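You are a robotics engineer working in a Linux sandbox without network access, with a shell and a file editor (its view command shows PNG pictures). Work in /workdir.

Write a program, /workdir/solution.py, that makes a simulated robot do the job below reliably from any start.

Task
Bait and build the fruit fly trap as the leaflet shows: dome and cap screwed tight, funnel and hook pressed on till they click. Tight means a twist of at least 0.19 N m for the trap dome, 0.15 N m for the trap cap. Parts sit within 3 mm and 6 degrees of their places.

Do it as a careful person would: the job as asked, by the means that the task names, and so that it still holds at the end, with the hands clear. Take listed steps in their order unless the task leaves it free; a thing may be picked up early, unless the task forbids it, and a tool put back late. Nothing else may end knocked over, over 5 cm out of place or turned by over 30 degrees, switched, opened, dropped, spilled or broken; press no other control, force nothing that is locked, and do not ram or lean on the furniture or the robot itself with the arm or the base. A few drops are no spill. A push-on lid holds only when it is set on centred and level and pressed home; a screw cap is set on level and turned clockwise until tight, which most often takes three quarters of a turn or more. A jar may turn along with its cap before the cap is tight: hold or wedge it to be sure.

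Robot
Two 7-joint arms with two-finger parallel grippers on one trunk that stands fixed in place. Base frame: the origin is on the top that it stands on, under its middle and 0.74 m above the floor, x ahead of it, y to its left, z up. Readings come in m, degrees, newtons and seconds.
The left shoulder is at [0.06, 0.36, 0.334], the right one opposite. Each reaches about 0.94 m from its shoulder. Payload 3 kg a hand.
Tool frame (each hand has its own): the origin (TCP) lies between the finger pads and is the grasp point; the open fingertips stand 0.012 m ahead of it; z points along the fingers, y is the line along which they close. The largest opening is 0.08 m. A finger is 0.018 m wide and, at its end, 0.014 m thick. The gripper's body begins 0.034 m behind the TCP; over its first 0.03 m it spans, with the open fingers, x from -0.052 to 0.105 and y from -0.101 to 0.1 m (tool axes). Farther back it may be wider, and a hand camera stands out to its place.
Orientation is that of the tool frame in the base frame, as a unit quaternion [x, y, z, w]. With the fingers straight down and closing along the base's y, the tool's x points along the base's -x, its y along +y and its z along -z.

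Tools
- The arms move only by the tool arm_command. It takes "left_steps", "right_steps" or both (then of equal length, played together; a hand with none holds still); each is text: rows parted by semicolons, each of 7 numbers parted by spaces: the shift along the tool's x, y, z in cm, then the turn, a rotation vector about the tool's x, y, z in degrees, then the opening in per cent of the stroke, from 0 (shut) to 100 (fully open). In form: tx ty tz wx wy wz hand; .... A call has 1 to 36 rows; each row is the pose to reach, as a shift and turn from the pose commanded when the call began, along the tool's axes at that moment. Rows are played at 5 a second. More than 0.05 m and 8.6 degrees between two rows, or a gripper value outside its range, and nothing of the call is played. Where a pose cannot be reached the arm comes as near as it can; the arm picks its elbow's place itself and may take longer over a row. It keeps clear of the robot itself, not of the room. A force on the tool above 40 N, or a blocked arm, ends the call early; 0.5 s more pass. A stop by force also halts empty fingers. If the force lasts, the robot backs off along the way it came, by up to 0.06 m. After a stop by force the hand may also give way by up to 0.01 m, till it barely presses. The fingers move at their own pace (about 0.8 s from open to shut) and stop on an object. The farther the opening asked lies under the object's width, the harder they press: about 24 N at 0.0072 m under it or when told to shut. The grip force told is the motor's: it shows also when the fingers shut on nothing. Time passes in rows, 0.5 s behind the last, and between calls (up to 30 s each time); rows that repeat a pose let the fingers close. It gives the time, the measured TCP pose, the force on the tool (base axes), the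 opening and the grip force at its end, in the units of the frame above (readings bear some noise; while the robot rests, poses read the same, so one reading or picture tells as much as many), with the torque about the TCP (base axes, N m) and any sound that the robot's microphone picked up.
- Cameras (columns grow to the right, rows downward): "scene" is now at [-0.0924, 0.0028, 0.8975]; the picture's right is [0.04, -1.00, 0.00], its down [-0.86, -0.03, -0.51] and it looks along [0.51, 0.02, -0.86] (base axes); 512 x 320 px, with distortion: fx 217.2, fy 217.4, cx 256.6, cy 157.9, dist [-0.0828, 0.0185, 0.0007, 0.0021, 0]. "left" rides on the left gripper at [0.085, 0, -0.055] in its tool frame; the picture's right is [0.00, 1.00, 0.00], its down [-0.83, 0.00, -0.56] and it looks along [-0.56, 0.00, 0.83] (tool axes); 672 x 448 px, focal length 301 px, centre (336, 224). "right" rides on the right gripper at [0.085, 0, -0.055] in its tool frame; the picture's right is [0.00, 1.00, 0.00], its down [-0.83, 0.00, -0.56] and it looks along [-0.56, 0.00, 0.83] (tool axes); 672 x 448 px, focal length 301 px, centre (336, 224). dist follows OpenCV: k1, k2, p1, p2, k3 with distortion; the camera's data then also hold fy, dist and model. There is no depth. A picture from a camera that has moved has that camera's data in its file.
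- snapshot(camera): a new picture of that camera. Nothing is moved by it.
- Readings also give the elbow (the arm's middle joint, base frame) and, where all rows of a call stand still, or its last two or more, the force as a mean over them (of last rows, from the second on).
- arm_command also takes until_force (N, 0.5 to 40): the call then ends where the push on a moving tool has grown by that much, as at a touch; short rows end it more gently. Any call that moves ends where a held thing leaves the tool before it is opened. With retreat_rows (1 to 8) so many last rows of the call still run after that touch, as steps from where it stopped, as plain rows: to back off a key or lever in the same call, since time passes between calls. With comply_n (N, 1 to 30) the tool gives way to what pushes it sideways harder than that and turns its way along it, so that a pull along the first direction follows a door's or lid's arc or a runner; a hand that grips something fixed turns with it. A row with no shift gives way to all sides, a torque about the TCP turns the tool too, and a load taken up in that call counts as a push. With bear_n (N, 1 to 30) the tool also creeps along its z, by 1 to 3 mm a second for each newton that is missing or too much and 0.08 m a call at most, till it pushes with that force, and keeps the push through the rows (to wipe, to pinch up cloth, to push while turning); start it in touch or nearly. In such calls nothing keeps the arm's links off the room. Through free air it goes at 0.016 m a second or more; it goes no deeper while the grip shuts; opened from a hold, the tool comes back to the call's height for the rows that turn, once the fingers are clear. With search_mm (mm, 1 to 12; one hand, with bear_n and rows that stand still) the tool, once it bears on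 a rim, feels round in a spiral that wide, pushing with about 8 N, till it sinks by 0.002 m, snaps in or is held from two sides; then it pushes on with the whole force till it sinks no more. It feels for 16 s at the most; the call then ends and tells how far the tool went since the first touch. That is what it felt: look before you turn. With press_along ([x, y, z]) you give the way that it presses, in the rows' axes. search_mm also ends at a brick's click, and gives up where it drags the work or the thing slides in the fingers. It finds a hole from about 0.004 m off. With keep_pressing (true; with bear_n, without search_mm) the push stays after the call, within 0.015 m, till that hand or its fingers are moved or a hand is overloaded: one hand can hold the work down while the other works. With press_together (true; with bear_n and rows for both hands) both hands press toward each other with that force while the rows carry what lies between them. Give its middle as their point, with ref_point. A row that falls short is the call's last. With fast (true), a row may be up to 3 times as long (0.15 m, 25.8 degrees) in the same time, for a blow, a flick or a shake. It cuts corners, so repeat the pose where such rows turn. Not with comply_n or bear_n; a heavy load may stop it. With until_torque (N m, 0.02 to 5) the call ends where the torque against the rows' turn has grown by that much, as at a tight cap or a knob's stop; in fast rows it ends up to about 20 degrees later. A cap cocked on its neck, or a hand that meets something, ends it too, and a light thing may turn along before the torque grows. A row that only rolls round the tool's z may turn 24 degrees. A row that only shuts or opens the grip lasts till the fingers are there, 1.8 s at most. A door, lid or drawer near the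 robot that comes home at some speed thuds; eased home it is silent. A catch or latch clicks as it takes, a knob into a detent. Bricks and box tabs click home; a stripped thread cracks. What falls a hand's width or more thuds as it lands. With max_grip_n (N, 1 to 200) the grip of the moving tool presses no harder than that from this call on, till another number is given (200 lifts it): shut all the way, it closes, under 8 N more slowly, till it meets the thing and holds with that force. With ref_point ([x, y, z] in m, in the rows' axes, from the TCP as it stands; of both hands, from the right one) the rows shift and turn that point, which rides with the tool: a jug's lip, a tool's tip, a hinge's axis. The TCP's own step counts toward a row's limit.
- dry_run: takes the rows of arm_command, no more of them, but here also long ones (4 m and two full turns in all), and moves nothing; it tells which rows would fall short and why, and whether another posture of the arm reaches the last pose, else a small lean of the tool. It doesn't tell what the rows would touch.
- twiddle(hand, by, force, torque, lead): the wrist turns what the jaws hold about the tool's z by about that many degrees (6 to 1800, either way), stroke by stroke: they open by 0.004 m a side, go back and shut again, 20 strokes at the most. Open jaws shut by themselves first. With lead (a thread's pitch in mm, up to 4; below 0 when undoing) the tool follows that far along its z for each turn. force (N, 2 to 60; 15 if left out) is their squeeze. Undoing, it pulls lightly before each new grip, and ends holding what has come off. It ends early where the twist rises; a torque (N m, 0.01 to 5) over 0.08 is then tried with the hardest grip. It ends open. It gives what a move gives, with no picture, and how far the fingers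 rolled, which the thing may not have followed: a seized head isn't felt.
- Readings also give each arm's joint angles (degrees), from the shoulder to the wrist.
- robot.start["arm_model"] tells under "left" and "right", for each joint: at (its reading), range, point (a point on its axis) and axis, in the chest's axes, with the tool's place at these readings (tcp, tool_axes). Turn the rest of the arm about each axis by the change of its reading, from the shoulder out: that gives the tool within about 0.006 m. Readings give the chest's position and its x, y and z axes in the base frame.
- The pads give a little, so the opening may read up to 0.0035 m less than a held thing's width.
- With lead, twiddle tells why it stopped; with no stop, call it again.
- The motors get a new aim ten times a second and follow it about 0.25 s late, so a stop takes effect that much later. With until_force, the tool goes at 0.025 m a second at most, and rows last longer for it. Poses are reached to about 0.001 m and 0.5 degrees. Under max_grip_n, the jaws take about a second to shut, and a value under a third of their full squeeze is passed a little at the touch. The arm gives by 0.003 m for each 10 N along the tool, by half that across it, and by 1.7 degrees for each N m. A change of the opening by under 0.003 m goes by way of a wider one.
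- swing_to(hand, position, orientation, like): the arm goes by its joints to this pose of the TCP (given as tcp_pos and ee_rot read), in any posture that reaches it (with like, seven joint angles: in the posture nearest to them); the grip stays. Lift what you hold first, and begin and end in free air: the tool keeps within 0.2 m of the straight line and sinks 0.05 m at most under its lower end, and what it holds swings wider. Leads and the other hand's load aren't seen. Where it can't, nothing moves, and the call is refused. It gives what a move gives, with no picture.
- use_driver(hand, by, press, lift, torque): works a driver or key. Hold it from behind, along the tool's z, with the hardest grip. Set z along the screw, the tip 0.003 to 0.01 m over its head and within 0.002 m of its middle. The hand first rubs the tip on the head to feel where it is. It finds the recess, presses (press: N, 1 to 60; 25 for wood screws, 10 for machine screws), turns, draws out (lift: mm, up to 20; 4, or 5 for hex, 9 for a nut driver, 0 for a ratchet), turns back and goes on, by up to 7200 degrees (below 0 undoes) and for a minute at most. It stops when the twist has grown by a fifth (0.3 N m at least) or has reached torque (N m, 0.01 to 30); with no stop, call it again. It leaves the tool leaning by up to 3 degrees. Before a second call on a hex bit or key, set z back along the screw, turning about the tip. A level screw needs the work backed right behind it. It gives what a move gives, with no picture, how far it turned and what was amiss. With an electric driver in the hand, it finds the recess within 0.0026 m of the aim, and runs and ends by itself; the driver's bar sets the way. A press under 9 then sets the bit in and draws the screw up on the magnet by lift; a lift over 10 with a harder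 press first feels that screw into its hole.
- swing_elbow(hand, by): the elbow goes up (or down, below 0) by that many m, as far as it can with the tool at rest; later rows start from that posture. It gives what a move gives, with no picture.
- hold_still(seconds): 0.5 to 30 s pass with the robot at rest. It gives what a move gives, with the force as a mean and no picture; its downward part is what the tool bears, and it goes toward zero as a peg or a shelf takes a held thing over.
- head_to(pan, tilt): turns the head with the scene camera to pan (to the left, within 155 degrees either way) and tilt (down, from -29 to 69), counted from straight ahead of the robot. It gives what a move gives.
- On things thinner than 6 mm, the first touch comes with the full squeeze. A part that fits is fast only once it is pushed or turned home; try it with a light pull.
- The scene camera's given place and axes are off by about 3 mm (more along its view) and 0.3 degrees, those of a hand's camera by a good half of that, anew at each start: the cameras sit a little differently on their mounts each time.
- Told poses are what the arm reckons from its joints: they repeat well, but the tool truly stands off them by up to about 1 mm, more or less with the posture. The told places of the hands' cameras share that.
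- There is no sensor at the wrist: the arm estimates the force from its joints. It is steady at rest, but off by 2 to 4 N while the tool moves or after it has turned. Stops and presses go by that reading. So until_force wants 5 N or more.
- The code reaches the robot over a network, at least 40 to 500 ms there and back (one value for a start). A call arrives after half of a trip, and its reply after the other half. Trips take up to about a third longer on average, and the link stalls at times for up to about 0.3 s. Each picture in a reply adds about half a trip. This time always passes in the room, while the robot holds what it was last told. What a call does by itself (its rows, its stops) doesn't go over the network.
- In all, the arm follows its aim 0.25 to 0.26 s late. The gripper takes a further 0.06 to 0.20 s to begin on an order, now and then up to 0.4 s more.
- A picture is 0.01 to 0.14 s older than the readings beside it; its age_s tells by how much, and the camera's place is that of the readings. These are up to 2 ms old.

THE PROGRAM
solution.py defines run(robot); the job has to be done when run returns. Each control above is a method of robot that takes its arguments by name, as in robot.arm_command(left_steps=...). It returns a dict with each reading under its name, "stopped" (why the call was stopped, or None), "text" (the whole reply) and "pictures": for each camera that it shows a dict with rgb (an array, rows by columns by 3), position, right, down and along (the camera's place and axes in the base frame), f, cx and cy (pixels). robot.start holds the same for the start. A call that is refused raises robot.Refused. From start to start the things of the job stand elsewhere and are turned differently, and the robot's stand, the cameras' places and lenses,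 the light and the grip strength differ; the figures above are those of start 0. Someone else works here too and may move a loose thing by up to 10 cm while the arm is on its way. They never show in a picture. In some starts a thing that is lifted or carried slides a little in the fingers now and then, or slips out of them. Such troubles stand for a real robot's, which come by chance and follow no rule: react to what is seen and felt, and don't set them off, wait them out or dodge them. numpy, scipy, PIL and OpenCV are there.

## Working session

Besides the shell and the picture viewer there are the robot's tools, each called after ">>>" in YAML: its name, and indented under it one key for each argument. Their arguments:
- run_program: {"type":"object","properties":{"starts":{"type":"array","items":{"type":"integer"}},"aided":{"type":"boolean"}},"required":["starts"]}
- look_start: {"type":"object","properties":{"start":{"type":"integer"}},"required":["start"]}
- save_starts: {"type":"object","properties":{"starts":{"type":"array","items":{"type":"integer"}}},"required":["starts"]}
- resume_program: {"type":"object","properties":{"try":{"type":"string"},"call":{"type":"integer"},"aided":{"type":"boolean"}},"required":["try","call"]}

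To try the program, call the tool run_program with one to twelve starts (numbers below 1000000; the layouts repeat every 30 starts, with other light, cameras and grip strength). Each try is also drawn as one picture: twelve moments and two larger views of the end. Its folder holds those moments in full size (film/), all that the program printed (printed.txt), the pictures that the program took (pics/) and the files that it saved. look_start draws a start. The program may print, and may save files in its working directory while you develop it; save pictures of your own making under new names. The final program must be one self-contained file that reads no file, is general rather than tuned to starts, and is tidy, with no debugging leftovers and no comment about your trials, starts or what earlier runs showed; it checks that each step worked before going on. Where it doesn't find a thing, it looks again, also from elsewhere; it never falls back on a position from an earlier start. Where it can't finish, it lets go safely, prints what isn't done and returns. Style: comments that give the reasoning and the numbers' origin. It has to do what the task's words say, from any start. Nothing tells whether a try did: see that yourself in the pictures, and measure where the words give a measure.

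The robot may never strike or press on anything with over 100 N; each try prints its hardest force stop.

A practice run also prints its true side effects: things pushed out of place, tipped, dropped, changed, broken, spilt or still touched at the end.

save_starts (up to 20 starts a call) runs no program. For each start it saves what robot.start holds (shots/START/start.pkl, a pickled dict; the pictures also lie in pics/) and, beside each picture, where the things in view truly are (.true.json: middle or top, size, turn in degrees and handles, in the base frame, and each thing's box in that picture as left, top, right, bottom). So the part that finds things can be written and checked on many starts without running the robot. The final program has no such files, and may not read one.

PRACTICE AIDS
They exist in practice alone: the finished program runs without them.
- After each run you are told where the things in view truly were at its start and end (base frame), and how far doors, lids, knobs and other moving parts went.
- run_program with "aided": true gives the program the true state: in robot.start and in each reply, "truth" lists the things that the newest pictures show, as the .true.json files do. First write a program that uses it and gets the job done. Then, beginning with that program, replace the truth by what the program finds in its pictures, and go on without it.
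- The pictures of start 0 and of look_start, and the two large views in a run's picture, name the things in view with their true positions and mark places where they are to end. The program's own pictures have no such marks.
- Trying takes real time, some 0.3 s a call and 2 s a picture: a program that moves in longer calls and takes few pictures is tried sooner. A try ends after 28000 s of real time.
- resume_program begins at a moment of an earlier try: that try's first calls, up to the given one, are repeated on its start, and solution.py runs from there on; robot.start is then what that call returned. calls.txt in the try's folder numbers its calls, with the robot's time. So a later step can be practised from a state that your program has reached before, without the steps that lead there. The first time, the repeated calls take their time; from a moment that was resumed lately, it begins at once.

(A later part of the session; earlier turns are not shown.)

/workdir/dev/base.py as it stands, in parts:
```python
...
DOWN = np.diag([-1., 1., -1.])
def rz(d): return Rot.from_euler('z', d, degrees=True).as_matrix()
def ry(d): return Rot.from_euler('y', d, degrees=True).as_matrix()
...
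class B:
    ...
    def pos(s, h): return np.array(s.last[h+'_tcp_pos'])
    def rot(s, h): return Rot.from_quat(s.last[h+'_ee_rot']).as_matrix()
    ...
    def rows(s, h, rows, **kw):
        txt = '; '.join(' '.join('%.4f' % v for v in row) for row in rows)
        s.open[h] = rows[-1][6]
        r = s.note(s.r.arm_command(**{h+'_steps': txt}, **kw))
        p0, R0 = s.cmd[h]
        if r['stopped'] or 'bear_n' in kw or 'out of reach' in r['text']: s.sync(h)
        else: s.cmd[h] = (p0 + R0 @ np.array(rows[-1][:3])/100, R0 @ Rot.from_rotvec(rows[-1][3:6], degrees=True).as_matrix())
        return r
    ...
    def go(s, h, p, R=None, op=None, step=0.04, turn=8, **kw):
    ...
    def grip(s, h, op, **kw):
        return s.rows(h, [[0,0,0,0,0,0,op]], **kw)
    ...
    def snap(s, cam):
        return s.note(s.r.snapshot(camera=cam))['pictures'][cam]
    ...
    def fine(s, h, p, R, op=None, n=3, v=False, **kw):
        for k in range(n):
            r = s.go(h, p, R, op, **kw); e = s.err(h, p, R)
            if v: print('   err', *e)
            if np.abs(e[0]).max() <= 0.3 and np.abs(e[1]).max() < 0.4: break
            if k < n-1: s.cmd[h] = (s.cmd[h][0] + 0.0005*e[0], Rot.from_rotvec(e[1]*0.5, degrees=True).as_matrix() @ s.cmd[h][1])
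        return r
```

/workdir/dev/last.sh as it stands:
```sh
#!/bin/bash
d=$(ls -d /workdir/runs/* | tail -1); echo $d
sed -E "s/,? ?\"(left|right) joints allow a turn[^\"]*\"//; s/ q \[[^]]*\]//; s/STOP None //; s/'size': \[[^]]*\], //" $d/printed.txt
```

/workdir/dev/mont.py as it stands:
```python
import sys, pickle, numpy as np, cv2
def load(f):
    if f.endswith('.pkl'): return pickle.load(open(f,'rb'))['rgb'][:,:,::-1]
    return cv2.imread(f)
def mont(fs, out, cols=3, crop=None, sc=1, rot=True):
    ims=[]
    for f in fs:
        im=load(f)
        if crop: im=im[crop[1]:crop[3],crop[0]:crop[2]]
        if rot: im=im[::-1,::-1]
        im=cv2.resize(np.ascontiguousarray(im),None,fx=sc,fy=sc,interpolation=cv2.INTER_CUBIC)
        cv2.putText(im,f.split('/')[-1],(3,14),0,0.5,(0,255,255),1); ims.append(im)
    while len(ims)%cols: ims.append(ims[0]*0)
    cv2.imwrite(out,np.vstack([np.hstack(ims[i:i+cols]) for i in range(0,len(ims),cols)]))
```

```bash
cd /workdir && dev/last.sh | cut -c1-330 | sed -E "s/TRUE \{'name'://; s/'centre'://; s/'foot_top_z'://; s/ t [0-9.]+//"; python3 -c "
import sys; sys.path.insert(0,'dev')
from mont import *
d='runs/008_start0/'; e='runs/009_start0/'
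mont([d+n+'.pkl' for n in 'dome basket_held basket_near basket_after stick_held stick_near stick_after cap_held cap_near'.split()]+[e+n+'.pkl' for n in 'cap_after hook_over hook_grip hook_held hook_near hook_after'.split()]+['runs/006_start0/'+n+'.pkl' for n in 'held held2 touch'.split()],'/tmp/a.png',6,(176,48,496,448),1)"
```

```text
/workdir/runs/009_start0
, tilt: [2.3, 59.1]
fingers rolled: 300.0
strokes: 3
tw p [0.3447, 0.0393, 0.1495] F [-0.5, -0.6, 2.4] T [-0.08, -0.43, -0.12] gap 0.0669 gf 0.0 ['fingers rolled: 300.0', 'strokes: 3']
    'trap cap',  [0.345, 0.039, 0.147], 'yaw': -68.0, 'tilt': 0,  [0.128, 0.166]}
nudge p [0.3447, 0.0391, 0.1494] F [-1.3, -0.9, 2.6] T [-0.05, -0.47, 0.11] gap 0.0437 gf 24.3 []
    'trap cap',  [0.345, 0.039, 0.147], 'yaw': -70.0, 'tilt': 0,  [0.128, 0.166]}
nudge p [0.3447, 0.0391, 0.1494] F [-1.3, -0.8, 2.4] T [-0.05, -0.45, 0.03] gap 0.0437 gf 23.7 []
    'trap cap',  [0.345, 0.039, 0.147], 'yaw': -72.0, 'tilt': 0,  [0.128, 0.166]}
nudge p [0.3447, 0.0391, 0.1494] F [-0.6, -1.2, 2.8] T [-0.03, -0.37, 0.32] gap 0.0437 gf 24.0 []
    'trap cap',  [0.345, 0.039, 0.147], 'yaw': -73.0, 'tilt': 0,  [0.128, 0.166]}
nudge p [0.3446, 0.0392, 0.1494] F [-0.6, -1.5, 3.1] T [-0.13, -0.34, 0.44] gap 0.0433 gf 24.1 []
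    'trap cap',  [0.345, 0.039, 0.147], 'yaw': -73.0, 'tilt': 0,  [0.128, 0.166]}
nudge p [0.3445, 0.0393, 0.1494] F [-0.5, -2.0, 3.0] T [-0.06, -0.34, 0.53] gap 0.0433 gf 23.3 []
    'trap cap',  [0.345, 0.039, 0.147], 'yaw': -73.0, 'tilt': 0,  [0.128, 0.166]}
nudge p [0.3445, 0.0394, 0.1494] F [0.2, -1.4, 3.8] T [-0.12, -0.25, 0.49] gap 0.0437 gf 24.5 []
    'trap cap',  [0.345, 0.039, 0.147], 'yaw': -73.0, 'tilt': 0,  [0.128, 0.166]}
nudge p [0.3445, 0.0394, 0.1493] F [0.1, -0.8, 4.3] T [-0.19, -0.32, 0.36] gap 0.0441 gf 24.2 []
    'trap cap',  [0.345, 0.039, 0.147], 'yaw': -73.0, 'tilt': 0,  [0.128, 0.166]}
nudge p [0.3445, 0.0393, 0.1493] F [-0.2, -1.1, 4.7] T [-0.16, -0.33, 0.37] gap 0.0441 gf 23.6 []
    'trap cap',  [0.345, 0.039, 0.147], 'yaw': -73.0, 'tilt': 0,  [0.128, 0.166]}
nudge p [0.3444, 0.0394, 0.1493] F [-0.5, -1.4, 4.5] T [-0.11, -0.32, 0.34] gap 0.0445 gf 23.7 []
    'trap cap',  [0.345, 0.039, 0.147], 'yaw': -73.0, 'tilt': 0,  [0.128, 0.166]}
nudge p [0.3444, 0.0394, 0.1493] F [0.0, -1.5, 5.1] T [-0.1, -0.29, 0.37] gap 0.0445 gf 24.2 []
    'trap cap',  [0.345, 0.039, 0.147], 'yaw': -73.0, 'tilt': 0,  [0.128, 0.166]}
grip p [0.4253, -0.2305, 0.0915] F [0.0, -0.7, -0.8] T [0.11, 0.14, 0.0] gap 0.0049 gf 23.9 []
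    'hanging hook',  [0.425, -0.23, 0.051], 'yaw': -90.0, 'tilt': 0,  [0.01, 0.093]}
    'trap cap',  [0.345, 0.039, 0.147], 'yaw': -72.0, 'tilt': 0,  [0.128, 0.166]}
    'hanging hook',  [0.345, 0.041, 0.23], 'yaw': -90.0, 'tilt': 1,  [0.188, 0.272]}
    'trap cap',  [0.345, 0.039, 0.147], 'yaw': -72.0, 'tilt': 0,  [0.128, 0.166]}
    'hanging hook',  [0.345, 0.04, 0.212], 'yaw': -90.0, 'tilt': 0,  [0.171, 0.254]}
push p [0.3452, 0.0398, 0.2516] F [0.9, 0.0, -0.1] T [-0.02, 0.13, -0.02] gap 0.0049 gf 23.8 []
    'hanging hook',  [0.345, 0.04, 0.211], 'yaw': -90.0, 'tilt': 0,  [0.169, 0.253]}
push p [0.3451, 0.0398, 0.25] F [1.4, -0.7, -0.2] T [0.09, 0.2, -0.03] gap 0.0049 gf 23.9 []
    'hanging hook',  [0.345, 0.04, 0.21], 'yaw': -90.0, 'tilt': 0,  [0.168, 0.251]}
push p [0.3452, 0.0403, 0.2486] F [1.6, -1.0, 0.5] T [0.12, 0.19, 0.02] gap 0.0049 gf 23.4 []
    'hanging hook',  [0.345, 0.04, 0.208], 'yaw': -90.0, 'tilt': 0,  [0.166, 0.25]}
push p [0.3452, 0.04, 0.247] F [1.7, -1.1, 0.3] T [0.09, 0.2, 0.02] gap 0.0049 gf 23.6 []
    'hanging hook',  [0.345, 0.04, 0.207], 'yaw': -90.0, 'tilt': 0,  [0.165, 0.249]}
push p [0.3454, 0.0398, 0.2458] F [2.0, -1.4, 1.0] T [-0.02, 0.19, -0.02] gap 0.0049 gf 24.0 []
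    'hanging hook',  [0.345, 0.04, 0.206], 'yaw': -90.0, 'tilt': 0,  [0.164, 0.247]}
push p [0.3456, 0.0398, 0.2437] F [1.9, -1.3, 0.5] T [-0.03, 0.22, 0.02] gap 0.0049 gf 23.5 []
    'hanging hook',  [0.345, 0.04, 0.203], 'yaw': -90.0, 'tilt': 0,  [0.161, 0.245]}
push p [0.3454, 0.0397, 0.2426] F [2.1, -0.9, 0.3] T [-0.07, 0.26, -0.01] gap 0.0049 gf 24.0 []
    'hanging hook',  [0.345, 0.04, 0.202], 'yaw': -90.0, 'tilt': 0,  [0.16, 0.244]}
push p [0.3453, 0.0401, 0.241] F [1.1, -1.2, 0.0] T [-0.05, 0.15, 0.01] gap 0.0049 gf 24.2 []
    'hanging hook',  [0.345, 0.04, 0.201], 'yaw': -90.0, 'tilt': 0,  [0.159, 0.242]}
push p [0.3456, 0.0398, 0.2399] F [1.3, -1.0, 0.4] T [-0.08, 0.14, 0.0] gap 0.0049 gf 23.9 []
    'hanging hook',  [0.345, 0.04, 0.2], 'yaw': -90.0, 'tilt': 0,  [0.158, 0.241]}
push p [0.3455, 0.0398, 0.2385] F [0.9, -1.2, 2.1] T [-0.05, 0.17, 0.04] gap 0.0049 gf 23.9 []
    'hanging hook',  [0.345, 0.04, 0.198], 'yaw': -90.0, 'tilt': 0,  [0.156, 0.24]}
push p [0.3456, 0.0393, 0.2376] F [0.4, -1.6, 3.4] T [-0.08, 0.18, 0.02] gap 0.0049 gf 24.2 ['heard: snap']
    'hanging hook',  [0.345, 0.04, 0.197], 'yaw': -90.0, 'tilt': 0,  [0.155, 0.239]}
push p [0.3458, 0.0401, 0.2377] F [0.0, -3.4, 5.4] T [-0.07, 0.13, 0.03] gap 0.0049 gf 24.3 []
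    'hanging hook',  [0.345, 0.04, 0.197], 'yaw': -90.0, 'tilt': 0,  [0.156, 0.239]}
push p [0.3454, 0.0398, 0.2376] F [1.1, -4.0, 8.9] T [-0.06, 0.19, 0.05] gap 0.0049 gf 23.9 []
    'hanging hook',  [0.345, 0.04, 0.197], 'yaw': -90.0, 'tilt': 0,  [0.155, 0.239]}
push p [0.3459, 0.0398, 0.2376] F [-0.3, -4.4, 11.2] T [-0.02, 0.21, 0.03] gap 0.0049 gf 24.6 []
    'hanging hook',  [0.345, 0.04, 0.197], 'yaw': -90.0, 'tilt': 0,  [0.155, 0.239]}
push p [0.3457, 0.0399, 0.2375] F [0.1, -5.6, 15.0] T [0.01, 0.18, 0.02] gap 0.0049 gf 24.3 []
    'hanging hook',  [0.345, 0.04, 0.197], 'yaw': -90.0, 'tilt': 0,  [0.155, 0.239]}
push p [0.3457, 0.04, 0.2375] F [-0.3, -6.4, 17.3] T [0.05, 0.15, 0.03] gap 0.0049 gf 24.4 []
    'hanging hook',  [0.345, 0.04, 0.197], 'yaw': -90.0, 'tilt': 0,  [0.155, 0.239]}
    'trap cap',  [0.345, 0.039, 0.147], 'yaw': -72.0, 'tilt': 0,  [0.128, 0.166]}
    'hanging hook',  [0.345, 0.039, 0.197], 'yaw': -90.0, 'tilt': 0,  [0.156, 0.239]}
```

View /tmp/a.png

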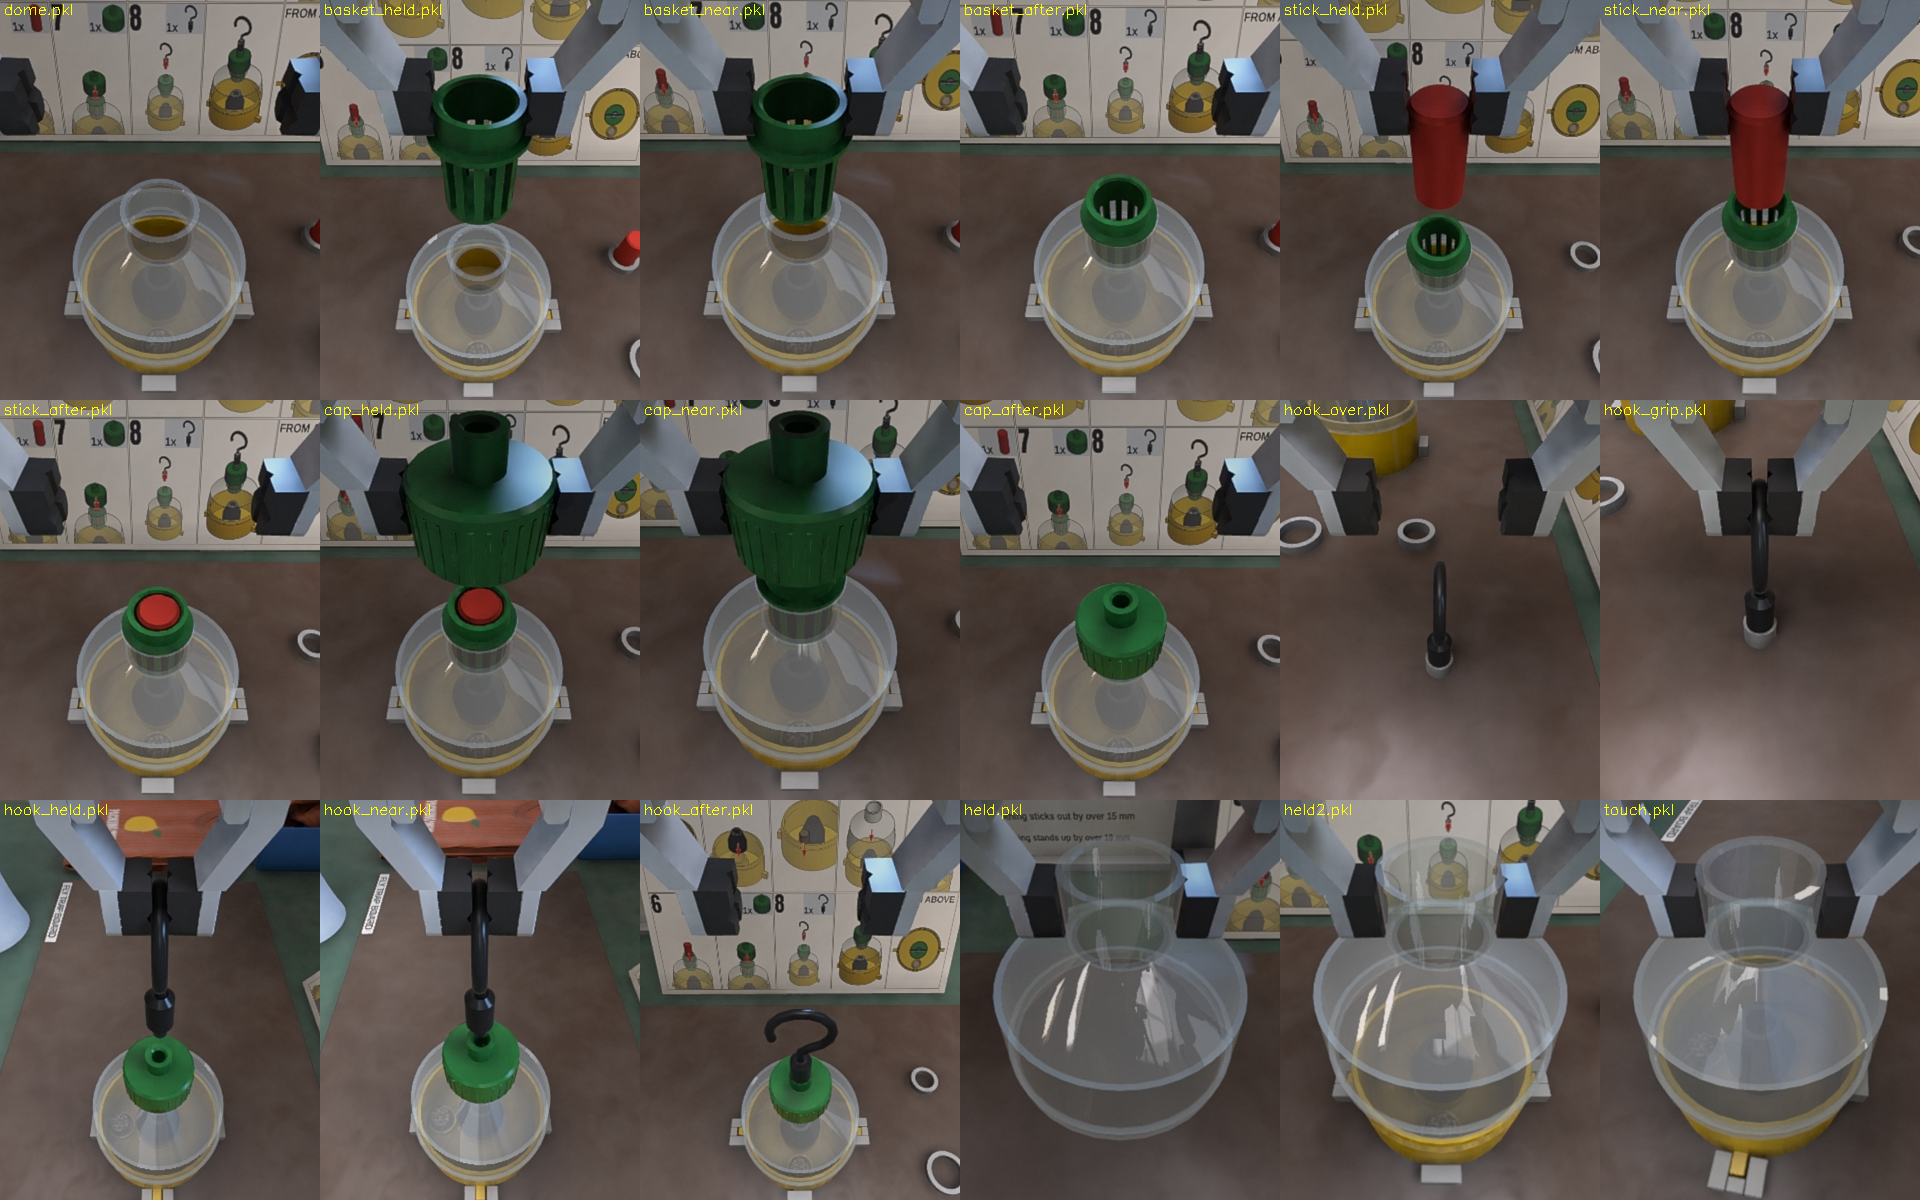

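```bash
cd /workdir && df -h . | tail -1; cat > dev/a1.py <<'EOF'
NAMES = dict(bowl='trap bowl', funnel='entry funnel', tablet='yeast tablet', dome='trap dome', basket='lure basket', stick='lure stick', cap='trap cap', hook='hanging hook')
class A(B):
    T = None
    def note(s, r, tag=''):
        s.last.update(r)
        if s.T is None: s.T = {}; s.log = []
        for t in r.get('truth', []):
            for k, n in NAMES.items():
                if t['name'] == n: s.T[k] = dict(t, t=r['t'])
        ex = [l[:150] for l in r['text'].split('head pan')[-1].split('\n')[1:] if 'as much as was asked' not in l and 'torque grew' not in l]
        if ex: print('      !', r['t'], ex)
        return r
    def sv(s, h, tag):
        pic = dict(s.snap(h)); pic['png'] = cv2.imencode('.png', pic.pop('rgb'))[1]
        s.log.append(dict(tag=tag, hand=h, pic=pic, truth=dict(s.T), read={k: v for k, v in s.last.items() if k not in ('pictures', 'truth', 'arm_model')}))
    def c(s, n): return np.array(s.T[n]['centre'])
    def rel(s, h, n, tag):
        t = s.T[n]; print('  ', n, tag, 't', s.last['t'], 'at', t['centre'], 'rel', np.round((s.c(n)-s.pos(h))*1000).astype(int), 'tilt', t['tilt'], 'yaw', t['yaw'], 'gap', s.last[h+'_finger_gap'], 'gf', s.last[h+'_finger_force'], '' if t['t']==s.last['t'] else 'STALE')
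PARK = dict(left=[0.40, 0.58, 0.33], right=[0.40, -0.58, 0.33])
def run(robot):
    b = A(robot); b.note(robot.start)
    try: job(b)
    finally: pickle.dump(b.log, open('log.pkl', 'wb'))
def job(b):
    for h, y in (('left', 0.27), ('right', -0.2)):
        p = b.pos(h); b.go(h, [p[0], p[1], 0.34]); b.go(h, [0.42, y, 0.34]); b.go(h, [0.40, y, 0.25], ry(20) @ DOWN); b.sv(h, 'survey')
    cur = ['left']
    b.go('right', PARK['right'], DOWN)
    def use(h):
        if cur[0] != h:
            o = cur[0]; p = b.pos(o); b.go(o, [p[0], p[1], 0.28], DOWN); b.go(o, [0.43, PARK[o][1]*0.5, 0.3], DOWN); b.go(o, PARK[o], DOWN); cur[0] = h
            b.go(h, [0.43, PARK[h][1]*0.5, 0.3], DOWN)
    for h in ('left', 'right'):
        use(h); c = b.c('bowl')
        for yaw, z, op in ((0, 0.13, 100), (-90 if h == 'left' else 90, 0.11, 50), (-160 if h == 'left' else 160, 0.11, 20), (0, 0.10, 100)):
            b.go(h, [c[0], c[1], z], rz(yaw) @ DOWN, op); b.sv(h, 'calib')
    spec = dict(funnel=(0.023, 0.026, 0.058), tablet=(0.0305, 0.015, 0.03), dome=(0.087, 0.05, 0.062), basket=(0.061, 0.1, 0.138), stick=(0.056, 0.115, 0.15), cap=(0.028, 0.128, 0.15), hook=(0.089, 0.1555, 0.166))
    for n, (gz, seat, entry) in spec.items():
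      for attempt in range(3):
        c = b.c(n)
        if b.T[n]['tilt'] > 8: print('TIPPED', n, b.T[n]); return
        h = min(('left', 'right'), key=lambda k: abs(np.hypot(c[0]-0.06, c[1]-(0.36 if k == 'left' else -0.36))-0.48)); use(h)
        R = ry(18) @ DOWN if n == 'tablet' else rz(b.T[n]['yaw']+180) @ DOWN if n == 'hook' else DOWN
        off = np.array([0.0065 if n == 'tablet' else 0, 0, 0])
        op = 50 if n in ('hook', 'tablet') else 90
        p = b.pos(h); b.go(h, [p[0], p[1], max(p[2], 0.2)], None, op)
        b.go(h, [c[0], c[1], 0.2], R, op, max_grip_n=200)
        for k in range(4):
            c = b.c(n); g = np.array([c[0], c[1], gz]) + off
            b.go(h, g + [0, 0, 0.07], R); b.sv(h, n+' over')
            if np.linalg.norm(b.c(n)-c) > 0.003: b.rel(h, n, 'MOVED'); b.go(h, [c[0], c[1], 0.2], R); b.go(h, [*b.c(n)[:2], 0.2], R); continue
            b.fine(h, g, R, step=0.02, n=2); b.sv(h, n+' at')
            if np.linalg.norm(b.c(n)-c) < 0.003: break
            b.rel(h, n, 'MOVED LATE'); b.go(h, g + [0, 0, 0.1], R)
        b.grip(h, 0); b.sv(h, n+' grip'); b.rel(h, n, 'grip')
        foot = 0.010 if n == 'hook' else 0.008
        top = max(entry, 0.062)+0.02+gz-foot
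        b.go(h, g + [0, 0, 0.025], R, step=0.01); b.rel(h, n, 'lift'); b.go(h, [g[0], g[1], top], R); b.sv(h, n+' lifted'); b.rel(h, n, 'lifted')
        tg = lambda: b.c('bowl')[:2] + ([-0.036, 0] if n == 'tablet' else 0)
        if b.last[h+'_finger_gap'] > 0.002:
            b.go(h, [*(tg()+off[:2]), top], R); b.sv(h, n+' carried'); b.rel(h, n, 'carried')
        if b.last[h+'_finger_gap'] < 0.002 or np.linalg.norm(b.c(n)-b.pos(h)) > 0.07:
            p = b.pos(h); b.go(h, [p[0], p[1], 0.25], DOWN, 100); b.sv(h, n+' lost'); b.go(h, [0.40, p[1], 0.25], ry(20) @ DOWN); b.sv(h, n+' lost'); b.rel(h, n, 'LOST'); continue
        d = (b.pos(h)-b.c(n))[:2]
        if np.linalg.norm(d-off[:2]) < 0.0015: d = off[:2]
        hz = b.pos(h)[2]-b.T[n]['foot_top_z'][0]
        xy = tg()+d
        if n in ('dome', 'cap'):
            R = rz(40 if h == 'left' else 170) @ DOWN
        b.fine(h, [*xy, (0.04 if n == 'funnel' else entry)+0.004+hz], R); b.sv(h, n+' near'); b.rel(h, n, 'near')
        r = b.go(h, [*xy, seat+hz-(0.006 if n in ('funnel', 'hook') else 0)], R, step=0.002, until_force=14 if n in ('funnel', 'hook') else 7); b.rel(h, n, 'down')
        if n in ('dome', 'cap'):
            tot = 0
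            for k in range(4):
                R0 = b.rot(h)
                r = b.rows(h, [[0,0,0,0,0,10*j,0] for j in range(1, 18)], bear_n=5, until_torque=0.35)
                tot += Rot.from_matrix(R0.T @ b.rot(h)).as_rotvec(degrees=True)[2]
                if r['stopped']: break
                b.grip(h, 80); b.rows(h, [[0,0,0,0,0,-21.25*j,80] for j in range(1, 9)]); b.grip(h, 0)
            tq = [b.rows(h, [[0,0,0.002,0,0,2,0]]*3)[h+'_torque'][2] for k in range(6)]
            print('   turned', round(tot), tq); b.rel(h, n, 'screwed')
        b.sv(h, n+' in')
        if n == 'tablet': b.grip(h, 25.7); b.rows(h, [[0,0,-k,0,0,0,25.7] for k in (0.5, 1, 2, 3, 4)])
        else: b.grip(h, 58 if n == 'funnel' else 80)
        p = b.pos(h); b.go(h, [p[0], p[1], max(0.1, p[2]+0.04)], step=0.02); b.go(h, [*(b.c('bowl')[:2]+[0.02*(n == 'tablet'), 0]), max(0.11, p[2]+0.05)], ry(25*(n == 'tablet')) @ DOWN, 100)
        b.sv(h, n+' after'); b.rel(h, n, 'after'); break
    print({k: (t['centre'], t['tilt']) for k, t in b.T.items()})
EOF
cat dev/base.py dev/a1.py > solution.py
```

```text
/dev/vda        252G  1.5G   80G   2% /
```

>>> run_program:
  starts: [1,2,3,4,5,6]
  aided: true

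```text
start 1: the program crashed; ended at 4 s after 4 calls; force stops 0; side effects: none; picture: runs/010_start1/film.png
truly, at the start (base frame, m): yeast tablet middle [0.405, 0.2, 0.017], turned -90.0 degrees; lure basket middle [0.305, -0.11, 0.033], turned -90.0 degrees; lure stick middle [0.405, -0.11, 0.031], turned -90.0 degrees; entry funnel middle [0.305, 0.2, 0.026], turned -90.0 degrees; trap dome middle [0.385, 0.33, 0.052], turned -90.0 degrees; trap cap middle [0.325, -0.21, 0.027], turned -90.0 degrees; hanging hook middle [0.425, -0.23, 0.051], turned -90.0 degrees; fly trap leaflet middle [0.643, 0.047, 0.133], turned -91.0 degrees; trap bowl middle [0.345, 0.04, 0.033], turned -90.0 degrees; fly trap board middle [0.345, 0.04, 0.01], turned -90.0 degrees; orange t-shirt middle [0.643, 0.674, 0.05], its own corners (two of the hem, then the upper outer ends) [[0.74, 0.632, 0.006], [0.709, 0.65, 0.005], [0.74, 0.714, 0.034], [0.739, 0.7, 0.008]], the middle of its top edge [0.587, 0.695, 0.085], 12% lying open; folded orange t-shirt middle [0.343, 0.658, 0.029], turned -89.0 degrees
truly, at the end (base frame, m): yeast tablet middle [0.405, 0.2, 0.017], turned -90.0 degrees; lure basket middle [0.305, -0.11, 0.033], turned -90.0 degrees; lure stick middle [0.405, -0.11, 0.031], turned -90.0 degrees; entry funnel middle [0.305, 0.2, 0.026], turned -90.0 degrees; trap dome middle [0.385, 0.33, 0.052], turned -90.0 degrees; trap cap middle [0.325, -0.21, 0.027], turned -90.0 degrees; hanging hook middle [0.425, -0.23, 0.051], turned -90.0 degrees; fly trap leaflet middle [0.643, 0.047, 0.133], turned -91.0 degrees; trap bowl middle [0.345, 0.04, 0.033], turned -90.0 degrees; fly trap board middle [0.345, 0.04, 0.01], turned -90.0 degrees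; folded orange t-shirt middle [0.343, 0.658, 0.029], turned -89.0 degrees
Traceback (most recent call last):
  File "solution.py", line 81, in run
    try: job(b)
         ~~~^^^
  File "solution.py", line 85, in job
    p = b.pos(h); b.go(h, [p[0], p[1], 0.34]); b.go(h, [0.42, y, 0.34]); b.go(h, [0.40, y, 0.25], ry(20) @ DOWN); b.sv(h, 'survey')
                                                                                                                  ~~~~^^^^^^^^^^^^^
  File "solution.py", line 73, in sv
    pic = dict(s.snap(h)); pic['png'] = cv2.imencode('.png', pic.pop('rgb'))[1]
               ~~~~~~^^^
  File "solution.py", line 50, in snap
    return s.note(s.r.snapshot(camera=cam))['pictures'][cam]
           ~~~~~~^^^^^^^^^^^^^^^^^^^^^^^^^^
  File "solution.py", line 68, in note
    if t['name'] == n: s.T[k] = dict(t, t=r['t'])
                                          ~^^^^^
KeyError: 't'

start 2: the program crashed; ended at 4 s after 4 calls; force stops 0; side effects: none; picture: runs/010_start2/film.png
truly, at the start (base frame, m): lure basket middle [0.305, -0.11, 0.033], turned -90.0 degrees; lure stick middle [0.405, -0.11, 0.031], turned -90.0 degrees; entry funnel middle [0.305, 0.2, 0.026], turned -90.0 degrees; trap dome middle [0.385, 0.33, 0.052], turned -90.0 degrees; trap cap middle [0.325, -0.21, 0.027], turned -90.0 degrees; hanging hook middle [0.425, -0.23, 0.051], turned -90.0 degrees; fly trap leaflet middle [0.639, 0.041, 0.133], turned -89.0 degrees; orange t-shirt middle [0.643, 0.674, 0.05], its own corners (two of the hem, then the upper outer ends) [[0.74, 0.632, 0.006], [0.709, 0.65, 0.005], [0.74, 0.714, 0.034], [0.739, 0.7, 0.008]], the middle of its top edge [0.587, 0.695, 0.085], 12% lying open; laundry tub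 middle [0.639, 0.68, 0.04], turned -90.0 degrees; trap bowl middle [0.345, 0.04, 0.033], turned -90.0 degrees; fly trap board middle [0.345, 0.04, 0.01], turned -90.0 degrees
truly, at the end (base frame, m): yeast tablet middle [0.405, 0.2, 0.017], turned -90.0 degrees; lure basket middle [0.305, -0.11, 0.033], turned -90.0 degrees; lure stick middle [0.405, -0.11, 0.031], turned -90.0 degrees; entry funnel middle [0.305, 0.2, 0.026], turned -90.0 degrees; trap dome middle [0.385, 0.33, 0.052], turned -90.0 degrees; trap cap middle [0.325, -0.21, 0.027], turned -90.0 degrees; hanging hook middle [0.425, -0.23, 0.051], turned -90.0 degrees; fly trap leaflet middle [0.639, 0.041, 0.133], turned -89.0 degrees; trap bowl middle [0.345, 0.04, 0.033], turned -90.0 degrees; fly trap board middle [0.345, 0.04, 0.01], turned -90.0 degrees; folded orange t-shirt middle [0.343, 0.658, 0.029], turned -89.0 degrees
Traceback (most recent call last):
  File "solution.py", line 81, in run
    try: job(b)
         ~~~^^^
  File "solution.py", line 85, in job
    p = b.pos(h); b.go(h, [p[0], p[1], 0.34]); b.go(h, [0.42, y, 0.34]); b.go(h, [0.40, y, 0.25], ry(20) @ DOWN); b.sv(h, 'survey')
                                                                                                                  ~~~~^^^^^^^^^^^^^
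  File "solution.py", line 73, in sv
    pic = dict(s.snap(h)); pic['png'] = cv2.imencode('.png', pic.pop('rgb'))[1]
               ~~~~~~^^^
  File "solution.py", line 50, in snap
    return s.note(s.r.snapshot(camera=cam))['pictures'][cam]
           ~~~~~~^^^^^^^^^^^^^^^^^^^^^^^^^^
  File "solution.py", line 68, in note
    if t['name'] == n: s.T[k] = dict(t, t=r['t'])
                                          ~^^^^^
KeyError: 't'

start 3: the program crashed; ended at 4 s after 4 calls; force stops 0; side effects: none; picture: runs/010_start3/film.png
truly, at the start (base frame, m): lure basket middle [0.305, -0.11, 0.033], turned -90.0 degrees; lure stick middle [0.405, -0.11, 0.031], turned -90.0 degrees; entry funnel middle [0.305, 0.2, 0.026], turned -90.0 degrees; trap dome middle [0.385, 0.33, 0.052], turned -90.0 degrees; trap cap middle [0.325, -0.21, 0.027], turned -90.0 degrees; hanging hook middle [0.425, -0.23, 0.051], turned -90.0 degrees; fly trap leaflet middle [0.641, 0.025, 0.133], turned -91.0 degrees; trap bowl middle [0.345, 0.04, 0.033], turned -90.0 degrees; fly trap board middle [0.345, 0.04, 0.01], turned -90.0 degrees
truly, at the end (base frame, m): yeast tablet middle [0.405, 0.2, 0.017], turned -90.0 degrees; lure basket middle [0.305, -0.11, 0.033], turned -90.0 degrees; lure stick middle [0.405, -0.11, 0.031], turned -90.0 degrees; entry funnel middle [0.305, 0.2, 0.026], turned -90.0 degrees; trap dome middle [0.385, 0.33, 0.052], turned -90.0 degrees; trap cap middle [0.325, -0.21, 0.027], turned -90.0 degrees; hanging hook middle [0.425, -0.23, 0.051], turned -90.0 degrees; fly trap leaflet middle [0.641, 0.025, 0.133], turned -91.0 degrees; trap bowl middle [0.345, 0.04, 0.033], turned -90.0 degrees; fly trap board middle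 [0.345, 0.04, 0.01], turned -90.0 degrees; folded orange t-shirt middle [0.343, 0.658, 0.029], turned -89.0 degrees
Traceback (most recent call last):
  File "solution.py", line 81, in run
    try: job(b)
         ~~~^^^
  File "solution.py", line 85, in job
    p = b.pos(h); b.go(h, [p[0], p[1], 0.34]); b.go(h, [0.42, y, 0.34]); b.go(h, [0.40, y, 0.25], ry(20) @ DOWN); b.sv(h, 'survey')
                                                                                                                  ~~~~^^^^^^^^^^^^^
  File "solution.py", line 73, in sv
    pic = dict(s.snap(h)); pic['png'] = cv2.imencode('.png', pic.pop('rgb'))[1]
               ~~~~~~^^^
  File "solution.py", line 50, in snap
    return s.note(s.r.snapshot(camera=cam))['pictures'][cam]
           ~~~~~~^^^^^^^^^^^^^^^^^^^^^^^^^^
  File "solution.py", line 68, in note
    if t['name'] == n: s.T[k] = dict(t, t=r['t'])
                                          ~^^^^^
KeyError: 't'

start 4: the program crashed; ended at 5 s after 4 calls; force stops 0; side effects: none; picture: runs/010_start4/film.png
truly, at the start (base frame, m): lure basket middle [0.305, -0.11, 0.033], turned -90.0 degrees; lure stick middle [0.405, -0.11, 0.031], turned -90.0 degrees; entry funnel middle [0.305, 0.2, 0.026], turned -90.0 degrees; trap dome middle [0.385, 0.33, 0.052], turned -90.0 degrees; trap cap middle [0.325, -0.21, 0.027], turned -90.0 degrees; hanging hook middle [0.425, -0.23, 0.051], turned -90.0 degrees; fly trap leaflet middle [0.641, 0.029, 0.133], turned -89.0 degrees; trap bowl middle [0.345, 0.04, 0.033], turned -90.0 degrees; fly trap board middle [0.345, 0.04, 0.01], turned -90.0 degrees
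truly, at the end (base frame, m): yeast tablet middle [0.405, 0.2, 0.017], turned -90.0 degrees; lure basket middle [0.305, -0.11, 0.033], turned -90.0 degrees; lure stick middle [0.405, -0.11, 0.031], turned -90.0 degrees; entry funnel middle [0.305, 0.2, 0.026], turned -90.0 degrees; trap dome middle [0.385, 0.33, 0.052], turned -90.0 degrees; trap cap middle [0.325, -0.21, 0.027], turned -90.0 degrees; hanging hook middle [0.425, -0.23, 0.051], turned -90.0 degrees; fly trap leaflet middle [0.641, 0.029, 0.133], turned -89.0 degrees; trap bowl middle [0.345, 0.04, 0.033], turned -90.0 degrees; fly trap board middle [0.345, 0.04, 0.01], turned -90.0 degrees; folded orange t-shirt middle [0.343, 0.658, 0.029], turned -89.0 degrees
Traceback (most recent call last):
  File "solution.py", line 81, in run
    try: job(b)
         ~~~^^^
  File "solution.py", line 85, in job
    p = b.pos(h); b.go(h, [p[0], p[1], 0.34]); b.go(h, [0.42, y, 0.34]); b.go(h, [0.40, y, 0.25], ry(20) @ DOWN); b.sv(h, 'survey')
                                                                                                                  ~~~~^^^^^^^^^^^^^
  File "solution.py", line 73, in sv
    pic = dict(s.snap(h)); pic['png'] = cv2.imencode('.png', pic.pop('rgb'))[1]
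               ~~~~~~^^^
  File "solution.py", line 50, in snap
    return s.note(s.r.snapshot(camera=cam))['pictures'][cam]
           ~~~~~~^^^^^^^^^^^^^^^^^^^^^^^^^^
  File "solution.py", line 68, in note
    if t['name'] == n: s.T[k] = dict(t, t=r['t'])
                                          ~^^^^^
KeyError: 't'

start 5: the program crashed; ended at 4 s after 4 calls; force stops 0; side effects: none; picture: runs/010_start5/film.png
truly, at the start (base frame, m): lure basket middle [0.305, -0.11, 0.033], turned -90.0 degrees; lure stick middle [0.405, -0.11, 0.031], turned -90.0 degrees; entry funnel middle [0.305, 0.2, 0.026], turned -90.0 degrees; trap dome middle [0.385, 0.33, 0.052], turned -90.0 degrees; trap cap middle [0.325, -0.21, 0.027], turned -90.0 degrees; hanging hook middle [0.425, -0.23, 0.051], turned -90.0 degrees; fly trap leaflet middle [0.64, 0.02, 0.133], turned -89.0 degrees; trap bowl middle [0.345, 0.04, 0.033], turned -90.0 degrees
truly, at the end (base frame, m): yeast tablet middle [0.405, 0.2, 0.017], turned -90.0 degrees; lure basket middle [0.305, -0.11, 0.033], turned -90.0 degrees; lure stick middle [0.405, -0.11, 0.031], turned -90.0 degrees; entry funnel middle [0.305, 0.2, 0.026], turned -90.0 degrees; trap dome middle [0.385, 0.33, 0.052], turned -90.0 degrees; trap cap middle [0.325, -0.21, 0.027], turned -90.0 degrees; hanging hook middle [0.425, -0.23, 0.051], turned -90.0 degrees; trap bowl middle [0.345, 0.04, 0.033], turned -90.0 degrees; fly trap leaflet middle [0.64, 0.02, 0.133], turned -89.0 degrees; fly trap board middle [0.345, 0.04, 0.01], turned -90.0 degrees; folded orange t-shirt middle [0.344, 0.658, 0.029], turned -89.0 degrees
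Traceback (most recent call last):
  File "solution.py", line 81, in run
    try: job(b)
         ~~~^^^
  File "solution.py", line 85, in job
    p = b.pos(h); b.go(h, [p[0], p[1], 0.34]); b.go(h, [0.42, y, 0.34]); b.go(h, [0.40, y, 0.25], ry(20) @ DOWN); b.sv(h, 'survey')
                                                                                                                  ~~~~^^^^^^^^^^^^^
  File "solution.py", line 73, in sv
    pic = dict(s.snap(h)); pic['png'] = cv2.imencode('.png', pic.pop('rgb'))[1]
               ~~~~~~^^^
  File "solution.py", line 50, in snap
    return s.note(s.r.snapshot(camera=cam))['pictures'][cam]
           ~~~~~~^^^^^^^^^^^^^^^^^^^^^^^^^^
  File "solution.py", line 68, in note
    if t['name'] == n: s.T[k] = dict(t, t=r['t'])
                                          ~^^^^^
KeyError: 't'

start 6: the program crashed; ended at 4 s after 4 calls; force stops 0; side effects: none; picture: runs/010_start6/film.png
truly, at the start (base frame, m): lure basket middle [0.305, -0.11, 0.033], turned -90.0 degrees; lure stick middle [0.405, -0.11, 0.031], turned -90.0 degrees; entry funnel middle [0.305, 0.2, 0.026], turned -90.0 degrees; trap dome middle [0.385, 0.33, 0.052], turned -90.0 degrees; trap cap middle [0.325, -0.21, 0.027], turned -90.0 degrees; hanging hook middle [0.425, -0.23, 0.051], turned -90.0 degrees; fly trap leaflet middle [0.646, 0.028, 0.133], turned -90.0 degrees; orange t-shirt middle [0.644, 0.674, 0.05], its own corners (two of the hem, then the upper outer ends) [[0.741, 0.631, 0.006], [0.709, 0.649, 0.005], [0.74, 0.714, 0.034], [0.739, 0.7, 0.008]], the middle of its top edge [0.587, 0.694, 0.085], 12% lying open; trap bowl middle [0.345, 0.04, 0.033], turned -90.0 degrees; laundry tub middle [0.639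, 0.68, 0.04], turned -90.0 degrees
truly, at the end (base frame, m): yeast tablet middle [0.405, 0.2, 0.017], turned -90.0 degrees; lure basket middle [0.305, -0.11, 0.033], turned -90.0 degrees; lure stick middle [0.405, -0.11, 0.031], turned -90.0 degrees; entry funnel middle [0.305, 0.2, 0.026], turned -90.0 degrees; trap dome middle [0.385, 0.33, 0.052], turned -90.0 degrees; trap cap middle [0.325, -0.21, 0.027], turned -90.0 degrees; hanging hook middle [0.425, -0.23, 0.051], turned -90.0 degrees; fly trap leaflet middle [0.646, 0.028, 0.133], turned -90.0 degrees; trap bowl middle [0.345, 0.04, 0.033], turned -90.0 degrees; fly trap board middle [0.345, 0.04, 0.01], turned -90.0 degrees; folded orange t-shirt middle [0.344, 0.658, 0.029], turned -89.0 degrees
Traceback (most recent call last):
  File "solution.py", line 81, in run
    try: job(b)
         ~~~^^^
  File "solution.py", line 85, in job
    p = b.pos(h); b.go(h, [p[0], p[1], 0.34]); b.go(h, [0.42, y, 0.34]); b.go(h, [0.40, y, 0.25], ry(20) @ DOWN); b.sv(h, 'survey')
                                                                                                                  ~~~~^^^^^^^^^^^^^
  File "solution.py", line 73, in sv
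    pic = dict(s.snap(h)); pic['png'] = cv2.imencode('.png', pic.pop('rgb'))[1]
               ~~~~~~^^^
  File "solution.py", line 50, in snap
    return s.note(s.r.snapshot(camera=cam))['pictures'][cam]
           ~~~~~~^^^^^^^^^^^^^^^^^^^^^^^^^^
  File "solution.py", line 68, in note
    if t['name'] == n: s.T[k] = dict(t, t=r['t'])
                                          ~^^^^^
KeyError: 't'
```

```bash
cd /workdir && sed -i "s/dict(t, t=r\['t'\])/dict(t, t=s.last['t'])/; s/print('      !', r\['t'\], ex)/print('      !', s.last['t'], ex)/" dev/a1.py && sed -i "s/^    print({k: (t\['centre'\].*/&; print(' '*1500)/" dev/a1.py && cat dev/base.py dev/a1.py > solution.py
```

```text
(no output)
```

>>> run_program:
  starts: [1]
  aided: true

```text
start 1: the program ran to its end; ended at 314 s after 235 calls; force stops 0; side effects: none; picture: runs/011_start1/film.png
truly, at the start (base frame, m): yeast tablet middle [0.405, 0.2, 0.017], turned -90.0 degrees; lure basket middle [0.305, -0.11, 0.033], turned -90.0 degrees; lure stick middle [0.405, -0.11, 0.031], turned -90.0 degrees; entry funnel middle [0.305, 0.2, 0.026], turned -90.0 degrees; trap dome middle [0.385, 0.33, 0.052], turned -90.0 degrees; trap cap middle [0.325, -0.21, 0.027], turned -90.0 degrees; hanging hook middle [0.425, -0.23, 0.051], turned -90.0 degrees; fly trap leaflet middle [0.643, 0.047, 0.133], turned -91.0 degrees; trap bowl middle [0.345, 0.04, 0.033], turned -90.0 degrees; fly trap board middle [0.345, 0.04, 0.01], turned -90.0 degrees; orange t-shirt middle [0.643, 0.674, 0.05], its own corners (two of the hem, then the upper outer ends) [[0.74, 0.632, 0.006], [0.709, 0.65, 0.005], [0.74, 0.714, 0.034], [0.739, 0.7, 0.008]], the middle of its top edge [0.587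, 0.695, 0.085], 12% lying open; folded orange t-shirt middle [0.343, 0.658, 0.029], turned -89.0 degrees
truly, at the end (base frame, m): yeast tablet middle [0.309, 0.04, 0.021], turned -90.0 degrees; lure basket middle [0.345, 0.04, 0.125], turned -90.0 degrees; entry funnel middle [0.345, 0.04, 0.044], turned -91.0 degrees; trap dome middle [0.345, 0.04, 0.094], turned 39.0 degrees; trap cap middle [0.345, 0.04, 0.149], turned 49.0 degrees; hanging hook middle [0.345, 0.04, 0.199], turned -90.0 degrees; trap bowl middle [0.345, 0.04, 0.033], turned -90.0 degrees; fly trap board middle [0.345, 0.04, 0.01], turned -90.0 degrees; folded orange t-shirt middle [0.343, 0.658, 0.029], turned -89.0 degrees; folded orange t-shirt middle [0.337, 0.663, 0.01], turned -91.0 degrees; fly trap leaflet middle [0.643, 0.047, 0.133], turned -91.0 degrees; orange t-shirt middle [0.643, 0.674, 0.05], its own corners (two of the hem, then the upper outer ends) [[0.74, 0.632, 0.006], [0.709, 0.65, 0.005], [0.74, 0.714, 0.034], [0.739, 0.7, 0.008]], the middle of its top edge [0.587, 0.695, 0.085], 12% lying open; laundry tub middle [0.639, 0.68, 0.04], turned -90.0 degrees
0.425, -0.23, 0.051] rel [  0   0 -38] tilt 0 yaw -90.0 gap 0.0048 gf 44.9 
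   hook lift t 297.2 at [0.425, -0.23, 0.076] rel [  0   0 -38] tilt 0 yaw -90.0 gap 0.0048 gf 45.3 
   hook lifted t 298.7 at [0.424, -0.23, 0.227] rel [ -1   0 -38] tilt 0 yaw -90.0 gap 0.0048 gf 45.3 
   hook carried t 301.5 at [0.345, 0.041, 0.226] rel [  1   1 -38] tilt 0 yaw -90.0 gap 0.0048 gf 44.9 
   hook near t 304.5 at [0.345, 0.04, 0.211] rel [  0   0 -38] tilt 0 yaw -90.0 gap 0.0048 gf 45.2 
      ! 307.8 ['heard: snap']
   hook down t 307.8 at [0.345, 0.04, 0.199] rel [  0   0 -38] tilt 0 yaw -90.0 gap 0.0048 gf 44.6 
   hook after t 313.7 at [0.345, 0.04, 0.199] rel [  0   0 -88] tilt 0 yaw -90.0 gap 0.08 gf 0.1 
{'tablet': ([0.309, 0.04, 0.021], 0), 'basket': ([0.345, 0.04, 0.125], 0), 'stick': ([0.346, 0.04, 0.127], 0), 'funnel': ([0.345, 0.04, 0.044], 0), 'dome': ([0.345, 0.04, 0.094], 0), 'cap': ([0.345, 0.04, 0.149], 0), 'hook': ([0.345, 0.04, 0.199], 0), 'bowl': ([0.345, 0.04, 0.033], 0)}
```

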